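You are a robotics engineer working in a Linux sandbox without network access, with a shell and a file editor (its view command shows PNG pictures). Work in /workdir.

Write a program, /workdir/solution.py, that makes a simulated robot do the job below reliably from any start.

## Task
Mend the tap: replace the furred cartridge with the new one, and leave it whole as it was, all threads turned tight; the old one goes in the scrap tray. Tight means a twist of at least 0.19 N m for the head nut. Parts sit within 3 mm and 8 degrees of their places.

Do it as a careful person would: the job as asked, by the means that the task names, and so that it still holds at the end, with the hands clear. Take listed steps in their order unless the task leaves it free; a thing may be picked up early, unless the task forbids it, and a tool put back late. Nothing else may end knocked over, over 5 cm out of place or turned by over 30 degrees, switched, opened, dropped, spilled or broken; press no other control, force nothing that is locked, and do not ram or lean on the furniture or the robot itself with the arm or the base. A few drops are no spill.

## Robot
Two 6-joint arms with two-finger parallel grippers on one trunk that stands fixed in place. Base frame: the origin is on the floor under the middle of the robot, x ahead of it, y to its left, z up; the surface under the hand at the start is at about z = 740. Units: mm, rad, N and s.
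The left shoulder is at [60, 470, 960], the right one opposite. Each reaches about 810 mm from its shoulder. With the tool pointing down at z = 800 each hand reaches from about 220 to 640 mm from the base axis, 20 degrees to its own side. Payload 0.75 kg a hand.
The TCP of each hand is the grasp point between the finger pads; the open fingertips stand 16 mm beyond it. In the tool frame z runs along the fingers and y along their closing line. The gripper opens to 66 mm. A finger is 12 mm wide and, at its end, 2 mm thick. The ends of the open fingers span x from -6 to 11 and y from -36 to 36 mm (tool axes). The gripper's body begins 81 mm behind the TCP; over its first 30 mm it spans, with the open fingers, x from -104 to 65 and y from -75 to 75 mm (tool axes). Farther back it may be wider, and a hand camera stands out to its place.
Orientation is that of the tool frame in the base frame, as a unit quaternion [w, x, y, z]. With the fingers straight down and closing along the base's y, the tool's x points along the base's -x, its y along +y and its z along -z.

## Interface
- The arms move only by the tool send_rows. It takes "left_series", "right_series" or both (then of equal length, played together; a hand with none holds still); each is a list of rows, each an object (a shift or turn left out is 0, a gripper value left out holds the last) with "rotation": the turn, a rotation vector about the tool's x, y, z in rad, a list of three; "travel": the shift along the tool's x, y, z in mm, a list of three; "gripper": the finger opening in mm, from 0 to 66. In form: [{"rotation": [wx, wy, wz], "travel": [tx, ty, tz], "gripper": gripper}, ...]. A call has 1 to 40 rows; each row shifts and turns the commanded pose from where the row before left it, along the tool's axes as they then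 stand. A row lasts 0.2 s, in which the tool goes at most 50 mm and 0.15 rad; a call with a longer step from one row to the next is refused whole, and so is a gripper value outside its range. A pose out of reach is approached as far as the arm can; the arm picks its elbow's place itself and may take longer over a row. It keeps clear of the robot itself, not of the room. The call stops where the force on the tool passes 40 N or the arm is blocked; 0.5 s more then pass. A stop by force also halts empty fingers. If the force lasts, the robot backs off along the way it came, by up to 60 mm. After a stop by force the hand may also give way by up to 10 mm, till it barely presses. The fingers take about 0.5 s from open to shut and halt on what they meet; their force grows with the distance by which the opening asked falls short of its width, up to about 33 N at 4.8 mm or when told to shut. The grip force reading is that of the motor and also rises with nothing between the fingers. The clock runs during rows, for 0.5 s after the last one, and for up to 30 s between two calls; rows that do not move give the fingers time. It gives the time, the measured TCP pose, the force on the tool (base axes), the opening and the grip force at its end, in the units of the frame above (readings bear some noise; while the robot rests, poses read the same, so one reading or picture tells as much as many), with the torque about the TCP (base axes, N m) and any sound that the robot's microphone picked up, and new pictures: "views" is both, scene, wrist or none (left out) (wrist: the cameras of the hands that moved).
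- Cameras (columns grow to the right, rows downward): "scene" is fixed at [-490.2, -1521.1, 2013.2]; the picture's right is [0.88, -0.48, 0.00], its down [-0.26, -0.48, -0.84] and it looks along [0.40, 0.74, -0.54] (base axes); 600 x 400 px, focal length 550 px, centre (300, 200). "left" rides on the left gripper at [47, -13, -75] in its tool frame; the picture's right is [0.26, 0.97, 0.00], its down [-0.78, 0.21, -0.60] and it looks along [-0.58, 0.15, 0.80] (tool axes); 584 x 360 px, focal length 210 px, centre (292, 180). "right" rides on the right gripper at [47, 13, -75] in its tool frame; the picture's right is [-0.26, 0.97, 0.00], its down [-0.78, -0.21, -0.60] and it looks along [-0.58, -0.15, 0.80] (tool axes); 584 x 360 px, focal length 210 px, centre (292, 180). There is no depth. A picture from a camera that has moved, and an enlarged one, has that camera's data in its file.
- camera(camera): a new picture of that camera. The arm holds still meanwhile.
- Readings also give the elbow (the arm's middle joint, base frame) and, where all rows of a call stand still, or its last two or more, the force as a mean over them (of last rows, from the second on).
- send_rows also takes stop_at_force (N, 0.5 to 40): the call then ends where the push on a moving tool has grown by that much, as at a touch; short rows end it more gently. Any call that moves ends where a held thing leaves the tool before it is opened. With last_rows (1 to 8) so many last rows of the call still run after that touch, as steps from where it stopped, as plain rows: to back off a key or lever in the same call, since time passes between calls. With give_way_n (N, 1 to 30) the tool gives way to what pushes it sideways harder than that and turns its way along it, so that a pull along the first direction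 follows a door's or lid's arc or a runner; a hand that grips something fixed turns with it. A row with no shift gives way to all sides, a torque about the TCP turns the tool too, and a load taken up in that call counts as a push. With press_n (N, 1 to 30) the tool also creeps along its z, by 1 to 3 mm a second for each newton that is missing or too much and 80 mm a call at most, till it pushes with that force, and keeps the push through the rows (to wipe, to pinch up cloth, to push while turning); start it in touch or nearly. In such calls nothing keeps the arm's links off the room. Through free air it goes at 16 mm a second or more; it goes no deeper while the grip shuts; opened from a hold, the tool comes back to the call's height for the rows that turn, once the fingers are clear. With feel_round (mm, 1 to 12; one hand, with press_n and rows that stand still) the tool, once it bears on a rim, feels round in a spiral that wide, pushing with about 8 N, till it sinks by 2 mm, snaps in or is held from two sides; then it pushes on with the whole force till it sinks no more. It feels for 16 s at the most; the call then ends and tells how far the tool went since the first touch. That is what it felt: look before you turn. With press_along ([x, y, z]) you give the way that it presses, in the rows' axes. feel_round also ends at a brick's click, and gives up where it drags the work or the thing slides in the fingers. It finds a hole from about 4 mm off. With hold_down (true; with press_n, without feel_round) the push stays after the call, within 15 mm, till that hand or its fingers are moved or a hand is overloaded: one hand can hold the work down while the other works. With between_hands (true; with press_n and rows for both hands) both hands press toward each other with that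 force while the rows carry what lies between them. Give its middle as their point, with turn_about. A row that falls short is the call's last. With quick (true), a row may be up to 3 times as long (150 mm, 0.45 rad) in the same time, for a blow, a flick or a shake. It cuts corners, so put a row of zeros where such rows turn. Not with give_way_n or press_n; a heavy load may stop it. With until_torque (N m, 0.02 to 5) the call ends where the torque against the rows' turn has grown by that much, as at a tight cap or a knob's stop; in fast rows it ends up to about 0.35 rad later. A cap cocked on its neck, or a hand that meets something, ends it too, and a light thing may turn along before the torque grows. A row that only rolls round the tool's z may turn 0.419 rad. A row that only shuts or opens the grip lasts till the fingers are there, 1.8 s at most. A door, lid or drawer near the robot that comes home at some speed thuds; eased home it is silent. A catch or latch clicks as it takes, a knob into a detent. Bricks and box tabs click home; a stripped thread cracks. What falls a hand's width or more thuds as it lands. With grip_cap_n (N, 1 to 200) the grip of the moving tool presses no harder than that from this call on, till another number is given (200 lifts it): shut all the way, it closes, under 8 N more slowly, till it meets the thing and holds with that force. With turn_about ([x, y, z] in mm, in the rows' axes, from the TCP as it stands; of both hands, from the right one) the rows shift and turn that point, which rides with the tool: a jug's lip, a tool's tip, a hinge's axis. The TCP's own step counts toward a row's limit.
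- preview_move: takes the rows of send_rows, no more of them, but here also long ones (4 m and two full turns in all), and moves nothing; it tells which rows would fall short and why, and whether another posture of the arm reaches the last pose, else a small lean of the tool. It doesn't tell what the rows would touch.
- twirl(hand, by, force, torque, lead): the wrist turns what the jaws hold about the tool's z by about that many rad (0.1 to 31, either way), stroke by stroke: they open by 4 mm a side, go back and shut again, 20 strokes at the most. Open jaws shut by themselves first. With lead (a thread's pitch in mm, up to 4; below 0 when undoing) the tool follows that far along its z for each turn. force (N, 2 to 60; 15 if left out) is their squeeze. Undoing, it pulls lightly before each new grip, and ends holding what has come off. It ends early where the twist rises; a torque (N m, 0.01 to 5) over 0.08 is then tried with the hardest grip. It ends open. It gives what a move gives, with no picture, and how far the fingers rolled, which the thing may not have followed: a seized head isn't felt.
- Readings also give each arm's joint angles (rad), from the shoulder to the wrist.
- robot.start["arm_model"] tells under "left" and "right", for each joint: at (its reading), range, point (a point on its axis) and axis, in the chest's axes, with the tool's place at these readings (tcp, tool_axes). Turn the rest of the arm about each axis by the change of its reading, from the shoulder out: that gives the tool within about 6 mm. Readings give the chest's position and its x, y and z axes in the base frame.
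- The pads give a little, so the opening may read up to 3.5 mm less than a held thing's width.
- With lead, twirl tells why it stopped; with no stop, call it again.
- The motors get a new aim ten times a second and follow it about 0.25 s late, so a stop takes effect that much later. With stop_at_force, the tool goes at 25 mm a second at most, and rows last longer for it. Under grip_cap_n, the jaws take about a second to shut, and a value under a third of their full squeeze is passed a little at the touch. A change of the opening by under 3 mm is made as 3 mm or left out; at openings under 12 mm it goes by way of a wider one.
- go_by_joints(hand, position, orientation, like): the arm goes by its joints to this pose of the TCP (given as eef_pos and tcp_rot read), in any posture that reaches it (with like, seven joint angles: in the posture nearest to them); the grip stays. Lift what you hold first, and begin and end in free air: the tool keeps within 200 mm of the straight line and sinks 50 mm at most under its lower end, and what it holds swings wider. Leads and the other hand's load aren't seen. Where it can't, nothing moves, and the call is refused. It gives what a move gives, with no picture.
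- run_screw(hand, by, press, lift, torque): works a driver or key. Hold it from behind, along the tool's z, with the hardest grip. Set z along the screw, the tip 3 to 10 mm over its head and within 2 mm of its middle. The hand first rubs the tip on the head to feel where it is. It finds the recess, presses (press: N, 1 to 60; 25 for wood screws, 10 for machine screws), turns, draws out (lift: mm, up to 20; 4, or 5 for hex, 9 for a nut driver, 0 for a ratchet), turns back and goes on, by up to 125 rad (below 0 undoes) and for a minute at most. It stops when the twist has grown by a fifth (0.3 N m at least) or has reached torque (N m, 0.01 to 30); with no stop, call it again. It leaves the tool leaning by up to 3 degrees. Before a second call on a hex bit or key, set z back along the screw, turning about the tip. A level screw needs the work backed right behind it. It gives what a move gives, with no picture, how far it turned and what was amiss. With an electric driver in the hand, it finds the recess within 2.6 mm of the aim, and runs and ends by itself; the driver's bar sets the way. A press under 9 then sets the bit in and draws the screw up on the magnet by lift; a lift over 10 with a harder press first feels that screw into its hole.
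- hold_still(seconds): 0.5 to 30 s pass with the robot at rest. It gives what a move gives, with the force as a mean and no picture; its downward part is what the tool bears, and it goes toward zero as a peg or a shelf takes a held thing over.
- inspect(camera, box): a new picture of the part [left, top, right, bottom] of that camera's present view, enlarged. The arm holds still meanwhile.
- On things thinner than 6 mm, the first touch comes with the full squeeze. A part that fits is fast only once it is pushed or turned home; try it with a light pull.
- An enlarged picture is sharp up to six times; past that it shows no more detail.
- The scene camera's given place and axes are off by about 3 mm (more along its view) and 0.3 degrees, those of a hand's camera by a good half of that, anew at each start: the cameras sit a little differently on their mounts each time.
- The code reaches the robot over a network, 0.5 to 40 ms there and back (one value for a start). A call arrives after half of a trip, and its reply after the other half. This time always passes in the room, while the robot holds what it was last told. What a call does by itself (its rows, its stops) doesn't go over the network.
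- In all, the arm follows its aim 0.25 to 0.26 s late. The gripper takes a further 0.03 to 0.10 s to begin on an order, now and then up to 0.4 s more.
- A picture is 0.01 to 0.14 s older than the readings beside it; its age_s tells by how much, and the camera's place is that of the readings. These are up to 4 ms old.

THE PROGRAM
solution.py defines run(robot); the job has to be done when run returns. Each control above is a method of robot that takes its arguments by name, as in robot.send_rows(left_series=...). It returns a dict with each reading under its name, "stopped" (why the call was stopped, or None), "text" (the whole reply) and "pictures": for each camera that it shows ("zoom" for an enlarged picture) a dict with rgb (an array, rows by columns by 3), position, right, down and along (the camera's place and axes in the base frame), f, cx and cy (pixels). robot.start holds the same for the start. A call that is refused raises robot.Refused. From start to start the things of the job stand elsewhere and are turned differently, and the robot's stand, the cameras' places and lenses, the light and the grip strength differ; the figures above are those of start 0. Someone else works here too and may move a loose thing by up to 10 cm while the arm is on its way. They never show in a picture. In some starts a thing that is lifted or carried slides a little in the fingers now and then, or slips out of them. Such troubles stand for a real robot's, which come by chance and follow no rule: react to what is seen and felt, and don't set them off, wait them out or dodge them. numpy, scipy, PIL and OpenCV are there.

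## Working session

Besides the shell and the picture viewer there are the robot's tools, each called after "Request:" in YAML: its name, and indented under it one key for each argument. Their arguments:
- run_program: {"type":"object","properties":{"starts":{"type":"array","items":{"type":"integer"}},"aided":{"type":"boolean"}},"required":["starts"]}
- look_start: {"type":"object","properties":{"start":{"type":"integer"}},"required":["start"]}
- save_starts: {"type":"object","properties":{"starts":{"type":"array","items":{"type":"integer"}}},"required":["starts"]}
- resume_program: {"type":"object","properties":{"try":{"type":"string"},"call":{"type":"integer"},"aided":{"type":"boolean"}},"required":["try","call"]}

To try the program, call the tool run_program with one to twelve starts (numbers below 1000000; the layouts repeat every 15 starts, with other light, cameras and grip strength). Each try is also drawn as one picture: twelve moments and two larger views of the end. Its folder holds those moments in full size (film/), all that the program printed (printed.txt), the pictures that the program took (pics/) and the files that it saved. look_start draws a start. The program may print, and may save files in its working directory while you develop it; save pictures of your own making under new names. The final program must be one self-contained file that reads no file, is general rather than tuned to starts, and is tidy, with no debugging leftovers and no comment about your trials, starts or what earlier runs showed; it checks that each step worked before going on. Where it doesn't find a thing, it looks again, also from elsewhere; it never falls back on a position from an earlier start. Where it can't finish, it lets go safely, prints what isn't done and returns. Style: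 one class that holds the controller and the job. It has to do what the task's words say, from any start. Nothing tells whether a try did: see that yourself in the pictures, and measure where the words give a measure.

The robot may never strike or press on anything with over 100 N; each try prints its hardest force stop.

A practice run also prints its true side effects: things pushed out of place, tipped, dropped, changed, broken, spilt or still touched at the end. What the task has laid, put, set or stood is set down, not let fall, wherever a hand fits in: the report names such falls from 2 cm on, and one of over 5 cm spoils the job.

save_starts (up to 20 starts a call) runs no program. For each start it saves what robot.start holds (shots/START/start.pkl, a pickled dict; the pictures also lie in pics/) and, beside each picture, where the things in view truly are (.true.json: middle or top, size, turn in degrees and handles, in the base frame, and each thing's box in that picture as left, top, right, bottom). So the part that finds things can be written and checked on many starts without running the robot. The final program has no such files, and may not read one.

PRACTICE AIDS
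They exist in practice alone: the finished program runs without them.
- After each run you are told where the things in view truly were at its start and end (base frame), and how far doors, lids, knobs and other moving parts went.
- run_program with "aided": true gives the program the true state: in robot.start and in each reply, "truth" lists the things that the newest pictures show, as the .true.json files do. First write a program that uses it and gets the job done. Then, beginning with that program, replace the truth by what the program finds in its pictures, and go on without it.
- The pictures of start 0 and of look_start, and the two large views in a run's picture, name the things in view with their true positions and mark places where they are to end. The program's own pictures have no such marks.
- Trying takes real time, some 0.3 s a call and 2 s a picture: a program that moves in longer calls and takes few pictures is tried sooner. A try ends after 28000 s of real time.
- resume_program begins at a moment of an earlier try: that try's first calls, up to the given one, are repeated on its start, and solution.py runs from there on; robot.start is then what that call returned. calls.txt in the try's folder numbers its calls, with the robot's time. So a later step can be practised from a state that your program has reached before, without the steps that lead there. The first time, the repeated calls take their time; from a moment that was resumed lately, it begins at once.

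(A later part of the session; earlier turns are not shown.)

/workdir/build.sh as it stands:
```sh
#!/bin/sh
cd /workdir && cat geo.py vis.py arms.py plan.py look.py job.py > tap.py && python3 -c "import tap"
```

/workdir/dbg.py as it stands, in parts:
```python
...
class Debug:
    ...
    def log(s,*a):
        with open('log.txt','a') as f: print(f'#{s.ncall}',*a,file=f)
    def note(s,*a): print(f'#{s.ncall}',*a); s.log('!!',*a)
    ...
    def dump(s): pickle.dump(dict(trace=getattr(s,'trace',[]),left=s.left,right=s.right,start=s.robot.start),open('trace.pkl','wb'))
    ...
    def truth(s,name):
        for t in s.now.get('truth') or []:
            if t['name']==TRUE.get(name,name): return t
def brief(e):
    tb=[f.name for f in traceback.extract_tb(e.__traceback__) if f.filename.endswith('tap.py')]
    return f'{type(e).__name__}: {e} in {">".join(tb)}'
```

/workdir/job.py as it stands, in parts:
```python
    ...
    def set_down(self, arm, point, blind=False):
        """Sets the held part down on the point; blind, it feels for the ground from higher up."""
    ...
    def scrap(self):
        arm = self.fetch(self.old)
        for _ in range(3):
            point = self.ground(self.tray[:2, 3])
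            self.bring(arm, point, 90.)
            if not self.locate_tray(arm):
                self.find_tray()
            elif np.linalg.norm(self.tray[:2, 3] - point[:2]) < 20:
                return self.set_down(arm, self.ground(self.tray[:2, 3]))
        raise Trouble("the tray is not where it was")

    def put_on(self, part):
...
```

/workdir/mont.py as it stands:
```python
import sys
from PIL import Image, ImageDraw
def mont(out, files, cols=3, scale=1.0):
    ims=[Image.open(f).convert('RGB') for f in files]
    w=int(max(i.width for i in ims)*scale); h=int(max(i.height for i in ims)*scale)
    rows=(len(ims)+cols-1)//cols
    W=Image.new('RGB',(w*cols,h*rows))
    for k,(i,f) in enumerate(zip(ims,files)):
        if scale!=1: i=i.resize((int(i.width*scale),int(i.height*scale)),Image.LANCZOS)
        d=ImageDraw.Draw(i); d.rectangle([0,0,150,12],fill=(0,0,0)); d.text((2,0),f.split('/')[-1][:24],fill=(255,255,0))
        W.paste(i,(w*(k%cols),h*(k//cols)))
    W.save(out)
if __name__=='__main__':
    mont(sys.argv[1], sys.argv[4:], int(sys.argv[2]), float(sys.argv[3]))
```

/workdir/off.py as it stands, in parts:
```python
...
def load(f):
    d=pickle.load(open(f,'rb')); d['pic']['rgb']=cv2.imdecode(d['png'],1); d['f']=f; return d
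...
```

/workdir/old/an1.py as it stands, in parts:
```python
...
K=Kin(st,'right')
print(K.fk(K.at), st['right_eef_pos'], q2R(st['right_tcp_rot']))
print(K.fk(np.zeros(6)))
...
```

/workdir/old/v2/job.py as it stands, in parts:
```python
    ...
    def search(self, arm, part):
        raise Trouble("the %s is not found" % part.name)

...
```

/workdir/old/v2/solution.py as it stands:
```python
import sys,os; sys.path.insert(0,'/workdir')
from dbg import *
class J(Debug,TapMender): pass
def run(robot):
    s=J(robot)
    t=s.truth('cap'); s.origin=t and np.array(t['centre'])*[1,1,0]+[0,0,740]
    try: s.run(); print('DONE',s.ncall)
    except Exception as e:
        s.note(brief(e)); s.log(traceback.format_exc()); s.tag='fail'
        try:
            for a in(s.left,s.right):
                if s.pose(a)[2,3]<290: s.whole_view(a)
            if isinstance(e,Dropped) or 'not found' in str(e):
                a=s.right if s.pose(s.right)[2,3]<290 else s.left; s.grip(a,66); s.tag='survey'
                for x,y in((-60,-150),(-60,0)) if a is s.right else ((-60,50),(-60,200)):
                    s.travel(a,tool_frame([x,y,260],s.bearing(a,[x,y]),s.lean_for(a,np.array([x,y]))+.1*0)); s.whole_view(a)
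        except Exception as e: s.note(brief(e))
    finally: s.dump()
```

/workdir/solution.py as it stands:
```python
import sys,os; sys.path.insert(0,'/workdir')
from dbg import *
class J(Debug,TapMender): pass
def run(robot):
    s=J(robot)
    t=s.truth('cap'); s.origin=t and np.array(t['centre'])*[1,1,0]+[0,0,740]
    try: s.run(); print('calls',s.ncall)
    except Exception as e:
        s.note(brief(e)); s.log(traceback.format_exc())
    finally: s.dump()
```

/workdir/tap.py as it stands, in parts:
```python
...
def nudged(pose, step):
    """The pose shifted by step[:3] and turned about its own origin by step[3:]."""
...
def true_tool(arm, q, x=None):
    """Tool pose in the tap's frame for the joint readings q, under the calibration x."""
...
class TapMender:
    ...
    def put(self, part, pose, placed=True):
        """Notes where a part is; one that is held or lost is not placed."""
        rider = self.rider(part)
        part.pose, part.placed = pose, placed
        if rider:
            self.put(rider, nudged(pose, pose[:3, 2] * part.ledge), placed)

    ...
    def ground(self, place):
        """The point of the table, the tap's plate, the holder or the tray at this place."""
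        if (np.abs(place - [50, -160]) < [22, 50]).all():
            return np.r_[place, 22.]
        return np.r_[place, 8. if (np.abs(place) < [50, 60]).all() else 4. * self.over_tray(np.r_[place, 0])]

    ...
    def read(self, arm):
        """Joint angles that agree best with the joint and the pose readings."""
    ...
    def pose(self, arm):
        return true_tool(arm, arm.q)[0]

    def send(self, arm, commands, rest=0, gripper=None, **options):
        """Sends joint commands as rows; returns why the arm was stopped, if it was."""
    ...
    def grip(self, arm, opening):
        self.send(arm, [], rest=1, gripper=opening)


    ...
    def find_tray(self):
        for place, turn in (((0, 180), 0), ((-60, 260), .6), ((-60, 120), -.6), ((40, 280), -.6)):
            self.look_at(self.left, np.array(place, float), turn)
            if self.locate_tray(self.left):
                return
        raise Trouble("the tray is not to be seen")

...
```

View /tmp/a.png

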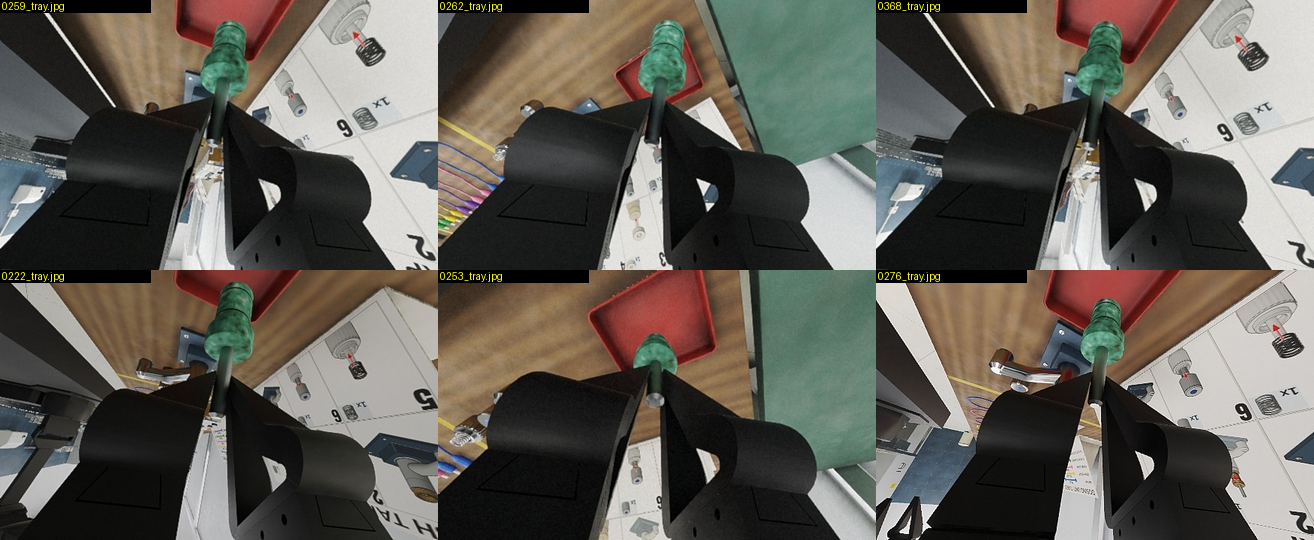

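```bash
cd /workdir && python3 - <<'E'
s=open('job.py').read()
s=s.replace('''            elif np.linalg.norm(self.tray[:2, 3] - point[:2]) < 20:
                return self.set_down(arm, self.ground(self.tray[:2, 3]))
''','''            if np.linalg.norm(self.tray[:2, 3] - point[:2]) < 20:
                self.set_down(arm, self.ground(self.tray[:2, 3]))
                return self.find_tray()
''')
open('job.py','w').write(s)
E
./build.sh; grep -a -A14 "feel_spring" runs/028_start7/log.txt | cut -c1-200; python3 - <<'E'
import pickle
for r in ('028_start0','028_start7'):
    T=pickle.load(open(f'/workdir/runs/{r}/trace.pkl','rb'))['trace']
    import re
    L=open(f'/workdir/runs/{r}/log.txt').read(); n=int(re.search(r'#(\d+) ==== feel_spring',L).group(1))
    print([(t['n'],t['r'].get('right_finger_gap'),t['r'].get('right_wrist_force',[0]*3)[2]) for t in T[n:n+14]])
E
grep -a "====" runs/028_start7/log.txt
```

```text
#402 ==== feel_spring  t=546
#405 sight r at [  1.   3. 216.] ok=True good=177 whole=0.72 shift=[0.3 0.  0.1] rot=[ 0.  -0.1 -0. ]
#406 at_nut ok step=[ 0.  -0.3  0.7] [-0.6 -0.2  0. ] w=0.66 sh=0.44 su=0.9 at [ -0.7  -0.6 130.2] ax [ 0.  0. 10.]
#406       guess [ -0.7  -0.4 129.5] gap=44.4  true [  0.   0. 132.] tilt 0
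#412 ==== put_on cap t=558
#417 at_cap ok step=[-0.3 -0.2 -0.1] [-0.2 -0.1  0. ] w=0.53 sh=0.83 su=0.2 at [ -67.3 -134.2   18.2] ax [ 0.  0. 10.]
#417       guess [ -67.  -134.    18.3] gap=58.5  true [ -67. -135.   18.] tilt 0
#420 t=570 close cap r p=[ -64.9 -132.6   22.7] Fz=0.0 Tz=-0.05 gap=37.4 q=[0.69, 0.54, 1.88, -0.05, 0.71, 0.53]
#425 sight r at [  1.   3. 205.] ok=True good=175 whole=0.68 shift=[-0.3  0.  -0.1] rot=[-0.   0.1  0. ]
#426 held_cap ok step=[-0.2 -0.4 -0. ] [0. 0. 0.] w=0.77 sh=0.74 su=0.6 at [ -1.    0.8 200.2] ax [ 0.  0. 10.]
#426       guess [ -1.7   0.6 198.7] gap=37.4  true [ -1.   1. 200.] tilt 0
#440 lower 13(-1,0|0) 10(-1,-0|1) 7(1,0|2) 6(1,1|4) 3(1,1|3) 1(1,1|9) -> 1.0
#442 heard: snap
#442 t=593 let go cap r p=[  1.9   2.5 168. ] Fz=13.9 Tz=0.13 gap=37.2 q=[0.81, 0.73, 0.97, -0.07, 1.42, 0.04]
#448 sight r at [  2.   2. 217.] ok=True good=207 whole=0.77 shift=[-0.2  0.2 -0.2] rot=[-0. -0.  0.]
[(558, 60.4, -2.8), (559, 44.5, -0.4), (560, None, 0), (561, None, 0), (562, 44.5, 3.3), (563, 44.5, -1.9), (564, 44.5, -0.3), (565, 44.5, 0.5), (566, 17.3, 1.1), (567, 44.3, -0.2), (568, 44.3, -3.6), (569, 44.3, 1.3), (570, 44.3, 3.4), (571, 59.3, 3.0)]
[(403, 60.4, -3.1), (404, 44.4, -2.9), (405, None, 0), (406, None, 0), (407, 44.4, 3.9), (408, 44.4, 3.1), (409, 44.4, -1.0), (410, 17.5, -0.4), (411, 44.5, 0.2), (412, 44.5, -4.9), (413, 44.5, -4.9), (414, 44.5, 1.4), (415, 44.5, 3.7), (416, 58.5, 2.8)]
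#0 ==== calibrate left t=0
#15 ==== find_tray  t=33
#18 ==== calibrate right t=38
#33 ==== take_off cap t=71
#58 ==== unscrew  t=102
#117 ==== take_off nut t=201
#148 ==== take_off ring t=238
#207 ==== scrap  t=296
#237 ==== put_on new cartridge t=340
#284 ==== put_on nut t=392
#343 ==== tighten  t=455
#402 ==== feel_spring  t=546
#412 ==== put_on cap t=558
#449 ==== withdraw left t=598
#449 ==== withdraw right t=598
```

```bash
cd /workdir && cat > sol_stage.py <<'E'
import sys,os; sys.path.insert(0,'/workdir')
from dbg import *
CFG=json.load(open('/workdir/stage.json'))
class J(Debug,TapMender):
    fuse=None; takes=0; plan=()
    def close_on(s,arm,part):
        super().close_on(arm,part); s.takes+=1; s.fuse=None
        s.count=getattr(s,'count',Counter()); s.count[part.name[:3]]+=1; key=part.name[:3]+str(s.count[part.name[:3]])
        if key in s.plan: s.fuse=s.plan[key]
    def follow(s,arm,path,*a,**k):
        if arm.hold and s.fuse is not None:
            P=np.array([s.pose(arm)[:3,3]]+[true_tool(arm,q)[0][:3,3] for q in path]); d=np.cumsum(np.linalg.norm(np.diff(P,axis=0),axis=1))
            if d[-1]>s.fuse:
                n=int(np.argmax(d>s.fuse))+1; s.fuse=None; super().follow(arm,path[:n],*a,**k); h=arm.hold; arm.hold=None
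                s.note('STAGED drop',h.part.name[:3],'from',(s.pose(arm)@h.local)[:3,3].round())
                s.grip(arm,min(arm.gap+8,66)); s.send(arm,[],rest=2); arm.hold=h; s.grip(arm,0); s.note('caught again',arm.gap); return
            s.fuse-=d[-1]
        super().follow(arm,path,*a,**k)
    def put_on(s,part):
        key='mv'+part.name[:3]
        if key in s.plan:
            d=s.plan.pop(key); s.put(part,nudged(part.pose,np.r_[d,0])); s.note('STAGED belief',key,d)
        super().put_on(part)
    def search(s,part):
        super().search(part); s.log('FOUND',part.name,s.truth(part.name))
def stage(s,robot):
    t=s.truth('cap'); key=min(CFG,key=lambda k:np.abs(np.array(CFG[k]['eef'])-robot.start['right_eef_pos']-0).sum()+np.abs(np.array(CFG[k]['tap'])-t['centre'][:2]).sum())
    s.plan=CFG[key]['plan']; s.origin=np.array(t['centre'])*[1,1,0]+[0,0,740]
def run(robot):
    s=J(robot); stage(s,robot)
    try: s.run(); print('calls',s.ncall)
    except Exception as e:
        s.note(brief(e)); s.log(traceback.format_exc())
    finally: s.dump()
E
cat > mkstage.py <<'E'
import sys,json,pickle,numpy as np
TAP={0:(396,-90),8:(396,-90),1:(446,-40),6:(446,-40),13:(446,-40),2:(396,10),3:(396,10),4:(396,-40),5:(396,-40),11:(396,-40),7:(446,-90),10:(446,-90),12:(446,-90),14:(446,-90),9:(396,60)}
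plans=eval(sys.argv[1])
json.dump({k:dict(eef=list(map(float,pickle.load(open(f'/workdir/shots/{k%15}/start.pkl','rb'))['right_eef_pos'])),tap=TAP[k%15],plan=p) for k,p in plans.items()},open('/workdir/stage.json','w'))
E
python3 -c "
import pickle
for k in range(15): print(k,pickle.load(open(f'shots/{k}/start.pkl','rb'))['right_eef_pos'])"
python3 mkstage.py "{1:{'cap1':150,'new1':200,'mvnut':[-50,60]},2:{'old1':150,'nut2':260},4:{'nut1':170,'rin1':120,'mvcap':[-60,-50]},9:{'cap1':25,'old1':30,'new1':20,'rin1':200}}" && cp sol_stage.py solution.py
```

```text
0 [287.8, -205.8, 1135.6]
1 [310.2, -169.6, 1078.3]
2 [336.8, -104.3, 1040.0]
3 [275.3, -87.0, 1091.3]
4 [359.0, -212.8, 1041.0]
5 [315.0, -160.8, 1076.2]
6 [313.6, -163.4, 1094.6]
7 [386.0, -297.4, 1040.9]
8 [279.2, -218.4, 1140.2]
9 [283.4, -50.9, 1063.3]
10 [380.5, -261.4, 1069.1]
11 [295.3, -194.8, 1119.6]
12 [278.3, -220.0, 1149.2]
13 [361.3, -208.8, 1041.0]
14 [324.0, -263.7, 1081.3]
```

Request:
run_program:
  starts: [1,2,4,9]
  aided: true

```text
start 1: the program ran to its end; ended at 522 s after 429 calls; force stops 0; side effects: none; picture: runs/029_start1/film.png
truly, at the start (base frame, mm): new cartridge middle [496.0, -175.0, 789.0], turned -90.0 degrees; head nut middle [446.0, -40.0, 871.0], turned -90.0 degrees; push cap middle [446.0, -40.0, 904.0], turned -90.0 degrees; scrap top [401.0, 134.0, 744.0], turned -57.0 degrees; scrap tray middle [401.0, 134.0, 755.0], turned -57.0 degrees; leaflet middle [690.0, -10.0, 873.0], turned -84.0 degrees; blue connector middle [448.0, -424.0, 748.0], turned -90.0 degrees; blue tube middle [320.0, -460.0, 743.0]
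truly, at the end (base frame, mm): new cartridge middle [477.0, -123.0, 785.0], turned -86.0 degrees; thrust ring middle [477.0, -124.0, 790.0], turned -101.0 degrees; return spring middle [379.0, -216.0, 786.0], turned -12.0 degrees; head nut middle [379.0, -216.0, 761.0], turned -11.0 degrees; push cap middle [403.0, -124.0, 758.0], turned -94.0 degrees; furred cartridge middle [401.0, 134.0, 789.0], turned -110.0 degrees; scrap top [401.0, 134.0, 744.0], turned -57.0 degrees; blue tube middle [320.0, -460.0, 743.0]; blue connector middle [448.0, -424.0, 748.0], turned -90.0 degrees; scrap tray middle [401.0, 134.0, 755.0], turned -57.0 degrees; blue connector middle [448.0, -496.0, 748.0], turned -90.0 degrees; pink connector middle [448.0, -554.0, 748.0], turned -90.0 degrees
#46 STAGED drop cap from [-44. -85. 204.]
#49 take_off cap | take_off>set_down>bring>travel>move>grip>send
Trouble: the cap slipped out of the fingers.
#59 find_cap ok step=[-6.3 -1.6  0. ] [ 0.1  0.1 -0. ] w=0.65 sh=0.82 su=0.8 at [-43.3 -84.   19. ] ax [ 0. -0. 10.]
#310 STAGED drop new from [ 30. -85. 154.]
#313 put_on new cartridge | put_on>seat>bring>travel>move>grip>send
Trouble: the new cartridge slipped out of the fingers.
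#322 at_new ok step=[-0.7 -5.3 -7.2] [ 1. -9. -0.] w=0.32 sh=0.45 su=3.2 at [ -0.7  -5.3 119.8] ax [-2. -0. 10.]
#341 find_rin ok step=[-0.4 -8.8  1. ] [14.8  7.1  9.9] w=0.28 sh=0.45 su=2.0 at [ 42.9 -95.9  14.8] ax [-3.  3.  9.]
#346 at_new ok step=[1.3 4.2 0.2] [  7.3 -10.1   2. ] w=0.46 sh=0.38 su=2.8 at [  0.6  -1.1 120. ] ax [-3. -1.  9.]
#361 put_on new cartridge | put_on>fetch>take>close_on
Trouble: the fingers have not caught the new cartridge.
#370 at_new ok step=[-0.2  0.9 -0.5] [ 2.5 -8.6 -1.1] w=0.53 sh=0.42 su=2.0 at [  0.4  -0.2 119.5] ax [-5. -2.  9.]
#374 put_on new cartridge | put_on>fetch>take>close_on
Trouble: the fingers have not caught the new cartridge.
#386 put_on new cartridge | put_on>fetch>take>close_on
Trouble: the fingers have not caught the new cartridge.
#408 put_on new cartridge | put_on>fetch>take>close_on
Trouble: the fingers have not caught the new cartridge.
#423 put_on new cartridge | put_on>fetch>take>close_on
Trouble: the fingers have not caught the new cartridge.
Not done: fit the new cartridge; fit the ring; fit the nut; tighten the nut; fit the spring; check the spring; fit the cap.
calls 429

start 2: the program ran to its end; ended at 718 s after 539 calls; force stops 1, the hardest at 48 N; side effects: none; picture: runs/029_start2/film.png
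truly, at the start (base frame, mm): new cartridge middle [446.0, -125.0, 789.0], turned -90.0 degrees; head nut middle [396.0, 10.0, 871.0], turned -90.0 degrees; push cap middle [396.0, 10.0, 904.0], turned -90.0 degrees; scrap top [358.0, 209.0, 744.0], turned -87.0 degrees; scrap tray middle [358.0, 209.0, 755.0], turned -87.0 degrees; leaflet middle [624.0, 89.0, 873.0], turned -86.0 degrees; blue connector middle [398.0, -374.0, 748.0], turned -90.0 degrees; blue tube middle [270.0, -410.0, 743.0]
truly, at the end (base frame, mm): new cartridge middle [446.0, -125.0, 789.0], turned -90.0 degrees; thrust ring middle [252.0, -123.0, 745.0], turned -41.0 degrees; return spring middle [328.0, -202.0, 786.0], turned -22.0 degrees; head nut middle [328.0, -203.0, 761.0], turned -21.0 degrees; push cap middle [329.0, -125.0, 758.0], turned -93.0 degrees; furred cartridge middle [245.0, -32.0, 756.0], turned 99.0 degrees; scrap top [355.0, 218.0, 744.0], turned -89.0 degrees; blue tube middle [270.0, -410.0, 743.0]; blue connector middle [398.0, -374.0, 748.0], turned -90.0 degrees; scrap tray middle [355.0, 218.0, 755.0], turned -89.0 degrees; blue connector middle [398.0, -446.0, 748.0], turned -90.0 degrees; pink connector middle [398.0, -504.0, 748.0], turned -90.0 degrees
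#210 held_old FAIL step=[ 2.1  0.1 -0.4] [ 0.6  0.3 -0.1] w=0.35 sh=0.26 su=0.7
#210 take_off ring | take_off>fetch>take>locate
Trouble: the old cartridge is not where it was.
#244 at_old ok step=[-1.2  0.1  0.4] [-4.3 -7.3  0. ] w=0.49 sh=0.49 su=1.9 at [ -1.2   0.1 127.4] ax [-1.  1. 10.]
#266 STAGED drop old from [-13.  88. 152.]
#269 scrap  | scrap>bring>travel>move>grip>send
Trouble: the old cartridge slipped out of the fingers.
#279 find_old ok step=[-7.3  0.8  0.1] [ 0.3  2.7 27.4] w=0.49 sh=0.39 su=3.0 at [-78.6  72.8  15.8] ax [-10.   0.   1.]
#312 scrap  | scrap>fetch>set_down>move>settle>follow
Trouble: the left arm was stopped (stopped in row 1 (left hand): the force on the tool passed its limit at 48 N (the readings are from after the stop); the commanded pose is now the measured one).
#328 at_old ok step=[ -5.6 -15.    0.8] [ 2.7 -0.4  1.3] w=0.55 sh=0.56 su=2.8 at [-154.3  -74.9   16.3] ax [ 1. 10.  0.]
#366 at_old ok step=[1.3 3.2 1.1] [-4.7  8.5 -0.5] w=0.54 sh=0.59 su=2.3 at [-149.2  -53.1   16.6] ax [-8. -6.  2.]
#394 at_old ok step=[ 2.1 13.8  1.3] [-0.1  4.7 -1.9] w=0.55 sh=0.52 su=2.6 at [-146.8  -41.9   16.8] ax [-10.  -0.   1.]
#426 scrap  | scrap>fetch>take>move>settle
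Trouble: the left hand does not get to its place.
#460 scrap  | scrap>fetch>take>move>settle
Trouble: the left hand does not get to its place.
#496 scrap  | scrap>fetch>take>move>settle
Trouble: the left hand does not get to its place.
#532 scrap  | scrap>fetch>take>move>settle
Trouble: the left hand does not get to its place.
Not done: put the old cartridge in the tray; fit the new cartridge; fit the ring; fit the nut; tighten the nut; fit the spring; check the spring; fit the cap.
calls 539

start 4: the program ran to its end; ended at 1961 s after 1552 calls; force stops 2, the hardest at 40 N; side effects: none; picture: runs/029_start4/film.png
truly, at the start (base frame, mm): new cartridge middle [446.0, -175.0, 789.0], turned -90.0 degrees; head nut middle [396.0, -40.0, 871.0], turned -90.0 degrees; push cap middle [396.0, -40.0, 904.0], turned -90.0 degrees; scrap top [414.0, 162.0, 744.0], turned -109.0 degrees; leaflet middle [619.0, -127.0, 873.0], turned -88.0 degrees; blue connector middle [398.0, -424.0, 748.0], turned -90.0 degrees; scrap tray middle [414.0, 162.0, 755.0], turned -109.0 degrees; blue tube middle [270.0, -460.0, 743.0]; blue connector middle [398.0, -496.0, 748.0], turned -90.0 degrees
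truly, at the end (base frame, mm): new cartridge middle [396.0, -40.0, 871.0], turned -90.0 degrees; return spring middle [326.0, -268.0, 751.0], turned -116.0 degrees; head nut middle [396.0, -40.0, 871.0], turned 37.0 degrees; push cap middle [327.0, -175.0, 758.0], turned -95.0 degrees; furred cartridge middle [417.0, 159.0, 789.0], turned -74.0 degrees; scrap top [414.0, 162.0, 744.0], turned -109.0 degrees; blue tube middle [270.0, -460.0, 743.0]; blue connector middle [398.0, -424.0, 748.0], turned -90.0 degrees; blue connector middle [398.0, -496.0, 748.0], turned -90.0 degrees; scrap tray middle [414.0, 162.0, 755.0], turned -109.0 degrees; pink connector middle [398.0, -554.0, 748.0], turned -90.0 degrees
at [ -66.9 -213.4    6.9] ax [8. 6. 1.]
#923 put_on spring | put_on>fetch
Trouble: the spring cannot be taken upright.
#981 at_spr ok step=[ 0.6 -0.4 -1.8] [ 4.8 -3.6 -2.5] w=0.60 sh=0.56 su=1.6 at [ -65.9 -212.3    6.9] ax [6. 8. 1.]
#1035 at_spr ok step=[-0.9  0.3 -2.1] [-2.8  7.2 -1.9] w=0.62 sh=0.51 su=2.0 at [ -71.2 -214.2    6.6] ax [ 9.  4. -1.]
#1043 at_spr ok step=[ 3.9  1.8 -0.6] [ 3.1 -6.9  1.8] w=0.54 sh=0.52 su=1.8 at [ -67.3 -212.4    5.9] ax [ 9.  4. -0.]
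#1092 at_spr ok step=[ 1.5 -1.4 -2.7] [ 4.5 -3.5 -1. ] w=0.60 sh=0.58 su=1.9 at [ -67.1 -214.2    6. ] ax [6. 8. 1.]
#1092 put_on spring | put_on>fetch
Trouble: the spring cannot be taken upright.
#1119 at_spr ok step=[-0.2 -0.3 -1.5] [ 4.3 -3.2 -3.9] w=0.53 sh=0.57 su=1.5 at [ -69.3 -215.1    7.2] ax [7. 7. 1.]
#1146 at_spr ok step=[-2.4 -0.6 -2.7] [-5.9  4.7  0.1] w=0.57 sh=0.51 su=2.2 at [ -70.2 -214.4    6. ] ax [ 6.  8. -1.]
#1154 at_spr ok step=[ 5.2  1.3 -0.3] [ 3.7 -3.4 -5.4] w=0.59 sh=0.49 su=1.6 at [ -64.9 -213.1    5.7] ax [ 7.  7. -0.]
#1185 at_spr ok step=[ 1.3 -3.2 -2.5] [-3.4  3.  -3.7] w=0.61 sh=0.51 su=1.8 at [ -66.5 -216.7    6.2] ax [ 7.  7. -1.]
#1246 at_spr ok step=[-0.6 -1.6 -1.8] [ 3.9 -3.1 -4. ] w=0.53 sh=0.54 su=1.6 at [ -69.9 -215.5    6.9] ax [7. 7. 1.]
#1249 at_spr ok step=[ 0.3  1.6 -2.6] [ 3.8 -3.3  4.5] w=0.58 sh=0.49 su=1.9 at [ -69.5 -213.9    4.3] ax [6. 8. 2.]
#1271 put_on spring | put_on>fetch
Trouble: the spring cannot be taken upright.
#1304 at_spr ok step=[ 0.1  0.6 -2.1] [ 3.5 -4.3 -1.5] w=0.58 sh=0.50 su=1.6 at [ -66.6 -212.1    6.6] ax [8. 6. 1.]
#1333 at_spr ok step=[-1.2  0.1 -1.9] [ 4.7 -3.8  1.3] w=0.54 sh=0.52 su=1.6 at [ -65.9 -230.8    6.8] ax [6. 8. 1.]
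#1340 at_spr ok step=[ 0.7  0.3 -0.1] [-1.5  1.7 -5.5] w=0.60 sh=0.53 su=0.9 at [ -65.2 -230.5    6.8] ax [7. 7. 1.]
#1371 at_spr FAIL step=[21.2 -3.   0.1] [-0.   0.   1.6] w=0.05 sh=0.06 su=3.6
#1371 put_on spring | put_on>fetch>set_down>visit>locate
Trouble: the spring is not where it was.
#1433 sight l at [-58. 288. 251.] ok=False good=0 whole=0.00 shift=[0.  0.  0.1] rot=[-0. -0.  0.]
#1446 find_spr ok step=[-0.9 11.2 -0.7] [  2.8  -0.6 -13.9] w=0.61 sh=0.59 su=2.2 at [-103.6 -272.2    8. ] ax [ 2. 10.  0.]
#1484 at_spr ok step=[-0.8 -5.9  0.9] [-0.1 -0.5  0. ] w=0.65 sh=0.54 su=1.4 at [ -63.7 -219.6   14.9] ax [-0.  0. 10.]
#1527 put_on spring | put_on>seat>move>settle
Trouble: the right hand does not get to its place.
Not done: fit the spring; check the spring; fit the cap.
calls 1552

start 9: the program ran to its end; ended at 669 s after 477 calls; force stops 0; side effects: none; picture: runs/029_start9/film.png
truly, at the start (base frame, mm): new cartridge middle [446.0, -75.0, 789.0], turned -90.0 degrees; head nut middle [396.0, 60.0, 871.0], turned -90.0 degrees; push cap middle [396.0, 60.0, 904.0], turned -90.0 degrees; scrap top [312.0, 262.0, 744.0], turned -90.0 degrees; scrap tray middle [312.0, 262.0, 755.0], turned -90.0 degrees; leaflet middle [617.0, 57.0, 873.0], turned -90.0 degrees; blue connector middle [398.0, -324.0, 748.0], turned -90.0 degrees
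truly, at the end (base frame, mm): new cartridge middle [396.0, 60.0, 871.0], turned -73.0 degrees; thrust ring middle [273.0, -46.0, 745.0], turned 13.0 degrees; return spring middle [326.0, -153.0, 786.0], turned -20.0 degrees; head nut middle [326.0, -153.0, 761.0], turned -20.0 degrees; push cap middle [326.0, -75.0, 758.0], turned -47.0 degrees; furred cartridge middle [311.0, 263.0, 789.0], turned -78.0 degrees; scrap top [312.0, 262.0, 744.0], turned -90.0 degrees; scrap tray middle [312.0, 262.0, 755.0], turned -90.0 degrees; blue tube middle [270.0, -360.0, 743.0]; blue connector middle [398.0, -324.0, 748.0], turned -90.0 degrees; blue connector middle [398.0, -396.0, 748.0], turned -90.0 degrees; pink connector middle [398.0, -454.0, 748.0], turned -90.0 degrees
ring slipped out of the fingers.
#244 find_rin ok step=[-1.9 -1.8  0.5] [-9.6  7.8 -2.2] w=0.64 sh=0.85 su=1.2 at [ 25.2 -83.7  14.2] ax [-2. -4.  9.]
#258 STAGED drop old from [ -0.  -0. 116.]
#261 scrap  | scrap>fetch>take>rise>move>grip>send
Trouble: the old cartridge slipped out of the fingers.
#271 at_old ok step=[-0.2  0.3 -0.2] [-3.7 -7.7  0. ] w=0.48 sh=0.54 su=1.9 at [ -0.2   0.3 126.8] ax [-1.  1. 10.]
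#315 STAGED drop new from [  50. -134.   23.]
#318 caught again 7.7
#322 sight r at [  0.   1. 207.] ok=False good=21 whole=0.25 shift=[ 0.2 -0.   0. ] rot=[ 0. -0. -0.]
#323 held_new FAIL step=[10.7  0.9  7. ] [-1.2  2.4  0.3] w=0.33 sh=0.26 su=4.7
#365 at_rin ok step=[ 2.1  4.2 -1.2] [-6.6  2.5  5.8] w=0.31 sh=0.66 su=2.0 at [ 27.3 -79.5  13. ] ax [-2. -3.  9.]
#365 put_on ring | put_on>fetch>take>feel_ring>move
Trouble: the right arm cannot reach that far.
#377 at_rin ok step=[ 0.1  0.1 -1.2] [-8.3  2.8  6.7] w=0.49 sh=0.77 su=2.2 at [ 27.4 -79.4  11.7] ax [-1. -2. 10.]
#406 put_on ring | put_on>fetch>set_down>bring>travel>move>follow>send
Trouble: the ring slipped out of the fingers.
#416 find_rin ok step=[-0.2 -0.8 -0.1] [-7.6  4.2 -0.1] w=0.65 sh=0.87 su=0.8 at [-125.6 -109.1   13.7] ax [-3. -4.  9.]
#420 at_rin FAIL step=[-0.5 -0.3 -1.9] [ 0.5 -2.3  6.9] w=0.34 sh=0.28 su=1.5
#420 put_on ring | put_on>fetch>take>visit>locate
Trouble: the ring is not where it was.
#431 find_rin ok step=[ 0.2 -1.1  0.3] [12.4 21.5 10.7] w=0.64 sh=0.87 su=2.4 at [-125.8 -108.2   14. ] ax [-3. -3.  9.]
#435 at_rin FAIL step=[-3.5 -1.8 -1.8] [-3.   0.5  5.9] w=0.23 sh=0.27 su=1.6
#435 put_on ring | put_on>fetch>take>visit>locate
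Trouble: the ring is not where it was.
#446 find_rin ok step=[0.4 0.7 0. ] [-17.2   3.7  -4.5] w=0.67 sh=0.86 su=1.6 at [-125.9 -107.9   13.8] ax [-3. -3.  9.]
#450 at_rin FAIL step=[-4.2 -2.7 -1.8] [-0.8  3.  -4.6] w=0.23 sh=0.28 su=1.5
#450 put_on ring | put_on>fetch>take>visit>locate
Trouble: the ring is not where it was.
#461 find_rin ok step=[0.3 0.5 0.4] [-18.2   3.2  -5.4] w=0.63 sh=0.86 su=1.7 at [-126.1 -107.8   14.1] ax [-3. -3.  9.]
#465 at_rin FAIL step=[-4.1 -2.3 -2.1] [ 0.1  3.1 -6.8] w=0.25 sh=0.33 su=1.8
#465 put_on ring | put_on>fetch>take>visit>locate
Trouble: the ring is not where it was.
#476 find_rin ok step=[-1.6 -0.   0.3] [-14.8   6.5  -1.4] w=0.65 sh=0.88 su=1.4 at [-125.6 -108.4   14. ] ax [-2. -3.  9.]
Not done: fit the ring; fit the nut; tighten the nut; fit the spring; check the spring; fit the cap.
calls 477
```

```bash
cd /workdir; grep -a -l "left the tool" runs/*/log.txt runs/*/printed.txt runs/*/calls.txt 2>/dev/null; for f in $(grep -a -l "left the tool" runs/*/log.txt runs/*/printed.txt 2>/dev/null); do echo == $f; grep -a -B4 -A3 "left the tool" $f | cut -c1-220 | head -14; done; echo; grep -a -h "held_old" runs/028_*/log.txt runs/029_*/log.txt | cut -c1-130 | head -20
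```

```text
runs/023_start13/log.txt
runs/024_start16/log.txt
runs/029_start4/log.txt
runs/029_start9/log.txt
runs/011_start4/printed.txt
runs/022_start11/printed.txt
runs/022_start3/printed.txt
runs/022_start9/printed.txt
== runs/023_start13/log.txt
#139 t=197 stroke r p=[  1.   -0.2 140.6] Fz=5.8 Tz=0.02 gap=41.5 q=[0.82, 0.89, 0.75, 0.06, 1.46, -1.99]
#146 sight r at [  0.   2. 214.] ok=True good=107 sup=53 shift=[0.1 0.  0. ] rot=[ 0. -0.  0.]
#147 at_nut ok step=[-0.8 -0.4  1. ] [-0.1  0.6  0. ] share=0.48 good=65 at [ -0.8  -0.4 118.5] gap=64.4
#150 t=212 close nut r p=[  0.7   1.8 145.4] Fz=0.2 Tz=-0.02 gap=42.3 q=[0.82, 0.75, 1.01, 0.06, 1.2, -0.01]
#151 STOP stopped in row 13 (right hand): the held thing left the tool; the commanded pose is now th
#151 !! Dropped: the nut slipped out of the fingers in run>take>rise>move>follow>send
#151 Traceback (most recent call last):
  File "solution.py", line 7, in run
== runs/024_start16/log.txt
#128 t=190 stroke r p=[ -0.5   0.3 139.5] Fz=8.3 Tz=-0.02 gap=41.4 q=[0.83, 0.96, 0.62, -0.0, 1.59, -2.0]
#135 sight r at [ -3.   2. 208.] ok=True good=113 sup=36 shift=[ 0.  -0.1 -0.1] rot=[ 0.  0. -0.]
#136 at_nut ok step=[-0.3 -0.7  0.9] [-0.8  0.1 -0. ] share=0.42 good=72 at [ -0.3  -0.7 118.4] gap=64.4
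#140 t=206 close nut r p=[  0.1   0.9 144.6] Fz=-0.5 Tz=-0.01 gap=42.7 q=[0.83, 0.75, 1.01, 0.01, 1.21, 0.08]
#141 STOP stopped in row 15 (right hand): the held thing left the tool; the commanded pose is now th
#141 !! Dropped: the nut slipped out of the fingers in run>take>rise>move>follow>send
#141 Traceback (most recent call last):
  File "solution.py", line 7, in run
== runs/029_start4/log.txt
#454 ==== put_on nut t=586
#459 at_nut ok step=[ 0.5 -0.2 -1.4] [ 0.4 -0.6 -0. ] w=0.46 sh=0.59 su=1.5 at [ -31.6 -101.4   18.4] ax [-0. -0. 10.]
#459       guess [ -32.1 -101.2   19.8] gap=63.8  true [ -31. -101.   21.] tilt 0
#463 t=602 close nut r p=[-29.8 -99.9  28.5] Fz=0.0 Tz=-0.03 gap=42.7 q=[0.81, 0.53, 1.91, 0.01, 0.44, 0.03]
#464 STOP stopped in row 16 (right hand): the held thing left the tool; the commanded pose is now th
#464 Trouble: the nut slipped out of the fingers in put_on>fetch>take>rise>move>follow>send
#464 ==== recover  t=606
#469 ==== search nut t=614
== runs/029_start9/log.txt
#42 t=82 close cap r p=[  0.4   0.9 167.9] Fz=0.5 Tz=-0.03 gap=36.5 q=[0.97, 0.79, 0.91, 0.07, 1.08, 0.06]
#43 heard: pop
#43 !! STAGED drop cap from [  0.  -1. 169.]
#46 !! caught again 37.2
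#47 STOP stopped in row 2 (right hand): the held thing left the tool; the commanded pose is now the
#47 Trouble: the cap slipped out of the fingers in take_off>set_down>bring>travel>move>follow>send
#47 ==== recover  t=89
#48 STOP stopped in row 1 (right hand): the held thing left the tool; the commanded pose is now the
#51 ==== search cap t=92
#55 sight l at [-19.  66. 246.] ok=True good=119 whole=0.40 shift=[ 0.3 -0.2  0.2] rot=[-0.1 -0.1  0. ]
#57 !! at_cap ok step=[ 0.1 -0.1  1. ] [-0.1 -0.2 -0. ] w=0.70 sh=0.71 su=0.3 at [  0.1  -0.1 165. ] ax [-0.  0. 10.]
--
#377 !! at_rin ok step=[ 0.1  0.1 -1.2] [-8.3  2.8  6.7] w=0.49 sh=0.77 su=2.2 at [ 27.4 -79.4  11.7] ax [-1. -2. 10.]
#377       guess [ 27.3 -79.5  13. ] gap=50.9  true [ 28. -80.   4.] tilt 180
== runs/011_start4/printed.txt
#214 t=293 up lag=[ -1.32 -10.48   1.32   4.86  -9.04   4.94] r p=[ -0.08  -0.57 210.39] z=[-0.28 -0.46] F=[ -9.  -11.2  -5.4] T=[0.09, -0.02, 0.01] gap=29.5 ff=32.8
      TRUE {'name': 'thrust ring', 'centre': [395.0, -41.0, 939.0], 'size': [31.0, 29.0, 9.0], 'yaw': -94.0, 'tilt': 3, 'foot_top_z': [933.0, 944.0]}
      TRUE {'name': 'furred cartridge', 'centre': [396.0, -41.0, 934.0], 'size': [31.0, 31.0, 91.0], 'yaw': -93.0, 'tilt': 3, 'foot_top_z': [887.0, 980.0]}
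   sight#219 r at [  49.51 -132.38  156.7 ] good=139 shift=[0.01 0.03 0.16] rot=[ 0.02 -0.04  0.02]
   STOP 225 send_rows stopped in row 1 (right hand): the held thing left the tool; the commanded pose is now the measured one
   TEXT 225 ['heard: thud']
   STOP 226 send_rows stopped in row 1 (right hand): the held thing left the tool; the commanded pose is now the measured one
#227 t=303 over lag=[ 2.08 22.88 42.44  7.81 42.83 11.12] r p=[  50.17 -135.11  117.26] z=[ 0.14 -0.06] F=[-0.2 -0.8 -3.5] T=[-0.04, 0.03, 0.03] gap=0.0 ff=23.3
      TRUE {'name': 'thrust ring', 'centre': [513.0, -78.0, 755.0], 'size': [31.0, 29.0, 9.0], 'yaw': -92.0, 'tilt': 90, 'foot_top_z': [735.0, 774.0]}
CHECKPOINT ringover 228
== runs/022_start11/printed.txt
   after thrust ring c=[  51. -135.   55.] tilt=0 yaw=-77.0 believed [  51.35 -133.75   48.18]
   sight#233 l at [ -3.  -3. 209.] good=75 shift=[-0.1   0.11 -0.34] rot=[0.02 0.04 0.  ]
   locate furred cartridge c=[  0.   0. 131.] tilt=0 yaw=-91.0 believed [ 0.  0. 86.]
#242 t=320 close old cartridge foot=[24.18 -0.   75.71] lean=0.30 l p=[  0.8  -0.8 165.5] Fz=0.0 Tz=0.0 gap=8.0 q=[ 0.97  0.78  0.9   0.06  1.16 -0.02]
   STOP 247 send_rows stopped in row 6 (left hand): the held thing left the tool; the commanded pose is now the measured one
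Traceback (most recent call last):
  File "solution.py", line 33, in run
    try: s.run(); print('DONE')
== runs/022_start3/printed.txt
   lower#66 6(-1.0,-1.4|2) 5(-0.0,-0.2|2) 1(-0.4,-0.5|2) -1(0.1,1.3|3) -1(0.1,2.0|8) -> -1.2
#66 t=85 let go cap r p=[ -69.5 -132.1   22.6] Fz=7.9 Tz=-0.05 gap=36.4 q=[ 0.87  0.52  1.93  0.21  0.48 -0.33]
   after push cap c=[ -71. -132.   18.] tilt=0 yaw=-78.0 believed [ -69.73 -131.69   -0.79]
   sight#76 l at [  2.  -1. 201.] good=126 shift=[ 0.13  0.26 -0.38] rot=[ 0.06 -0.01 -0.02]
   STOP 112 send_rows stopped in row 8 (left hand): the held thing left the tool; the commanded pose is now the measured one
undo 0 [-27.16 -21.11   4.8 ] 1.4588579568726072 True 0.0
   lower#123 3(1.3,-0.3|0) 3(1.4,-0.7|0) -0(0.9,-0.5|2) -3(-0.5,-0.6|1) -4(-1.0,-0.4|0) -4(-0.6,-0.9|1) -4(-0.8,-1.4|2) -6(-1.0,-2.1|3) -> -6.0
   STOP 126 send_rows stopped in row 12 (left hand): the force on the tool passed its limit at 67 N (the readings are from after the stop); the commanded pose is now the measured one
== runs/022_start9/printed.txt
   lower#52 9(0.2,-0.4|2) 7(0.3,0.4|3) 3(0.2,0.2|3) 0(-0.1,0.1|4) 0(0.3,1.1|7) 0(0.5,1.9|13) -> 0.3
#52 t=76 let go cap r p=[ -69.5 -133.    23.6] Fz=13.4 Tz=0.05 gap=36.5 q=[ 0.81  0.62  1.78  0.67  0.59 -1.3 ]
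   after push cap c=[ -70. -134.   18.] tilt=0 yaw=-48.0 believed [ -70.04 -132.91    0.43]
   sight#62 l at [ -1.  -2. 206.] good=152 shift=[-0.06  0.08 -0.34] rot=[0.01 0.03 0.02]
   STOP 98 send_rows stopped in row 4 (left hand): the held thing left the tool; the commanded pose is now the measured one
undo 0 [26.14 19.59 -0.47] 1.9134060891180666 True 0.0
   lower#112 8(1.3,0.0|3) 5(1.1,-0.4|3) 3(0.5,0.5|2) -0(0.1,0.9|2) -5(-1.7,2.6|0) -5(0.2,1.8|2) -5(0.2,1.8|2) -6(0.6,1.7|4) -7(3.0,0.8|5) -> -7.1
Traceback (most recent call last):

#204 held_old ok step=[ 0.4 -0.2 -0.1] [-0.2 -0.1  0. ] w=0.31 sh=0.40 su=0.2 at [ -0.1  -0.4 127.1] ax [ 0. -0. 10.]
#370 held_old ok step=[ 2.2 -0.   0.5] [-0.2 -3.5  0. ] w=0.56 sh=0.74 su=1.1 at [ -3.8 208.6  76.2] ax [-0.  1. 10.]
#174 held_old ok step=[ 0.7 -0.   0.1] [-0.1 -0.1  0. ] w=0.35 sh=0.42 su=0.2 at [ -0.5  -0.5 126.8] ax [-0. -0. 10.]
#224 held_old ok step=[ 1.8 -0.2 -0.5] [-0.8 -4.   0.2] w=0.59 sh=0.74 su=1.5 at [ -3.  215.2  77.7] ax [-0.  1. 10.]
#224 held_old ok step=[ 0.7 -0.1  0.3] [-0.1  0.1  0. ] w=0.35 sh=0.43 su=0.5 at [ -0.3  -0.5 126.5] ax [ 0.  0. 10.]
#280 held_old ok step=[ 1.3 -0.2  0.3] [-0.8 -3.3  0.2] w=0.61 sh=0.70 su=1.3 at [-42.9 171.9  78.6] ax [-0.  0. 10.]
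#210 !! held_old FAIL step=[ 2.1  0.1 -0.4] [ 0.6  0.3 -0.1] w=0.35 sh=0.26 su=0.7
#302 held_old ok step=[-0.7 -0.  -0.8] [-0.6  0.2 -0.2] w=0.54 sh=0.48 su=0.9 at [-151.6  -61.2   61.2] ax [ 2. 10. -0.]
#349 held_old ok step=[ 1.  -0.  -0.6] [-0.   0.4  0.5] w=0.55 sh=0.39 su=1.0 at [-151.3  -53.6   51.6] ax [-8. -6. -0.]
#377 held_old ok step=[ 0.2 -0.1  0.8] [-0.4 -4.1 -0.8] w=0.47 sh=0.43 su=1.7 at [-151.9  -56.    52.3] ax [-10.  -0.  -1.]
#243 held_old ok step=[ 1.9 -0.1  0.2] [ 0.3 -0.3 -0. ] w=0.31 sh=0.40 su=0.5 at [ -1.1  -1.5 126.8] ax [-0. -0. 10.]
#276 held_old ok step=[ 1.4 -0.5 -0.1] [-0.2 -2.4  0. ] w=0.56 sh=0.74 su=1.0 at [ 22.5 200.5  79.2] ax [-0.  0. 10.]
#229 held_old ok step=[ 1.1  0.4 -0.2] [ 0.7 -0.9 -0.3] w=0.29 sh=0.43 su=1.1 at [ -0.9  -0.7 126.7] ax [-0. -0. 10.]
#285 held_old ok step=[-4.4 -0.  -0.4] [-0.4  7.5 -0. ] w=0.62 sh=0.65 su=2.2 at [-84.  202.9  80.5] ax [ 1. -1. 10.]
```

```bash
cd /workdir && python3 mont.py /tmp/a.png 3 .72 runs/029_start2/dbg/0210_held_old.jpg runs/029_start2/dbg/0244_at_old.jpg runs/029_start1/dbg/0322_at_new.jpg runs/029_start1/dbg/0370_at_new.jpg runs/029_start1/dbg/0341_find_rin.jpg runs/029_start9/dbg/0416_find_rin.jpg runs/029_start9/dbg/0420_at_rin.jpg runs/029_start9/dbg/0323_held_new.jpg runs/029_start2/dbg/0279_find_old.jpg
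```

```text
(no output)
```

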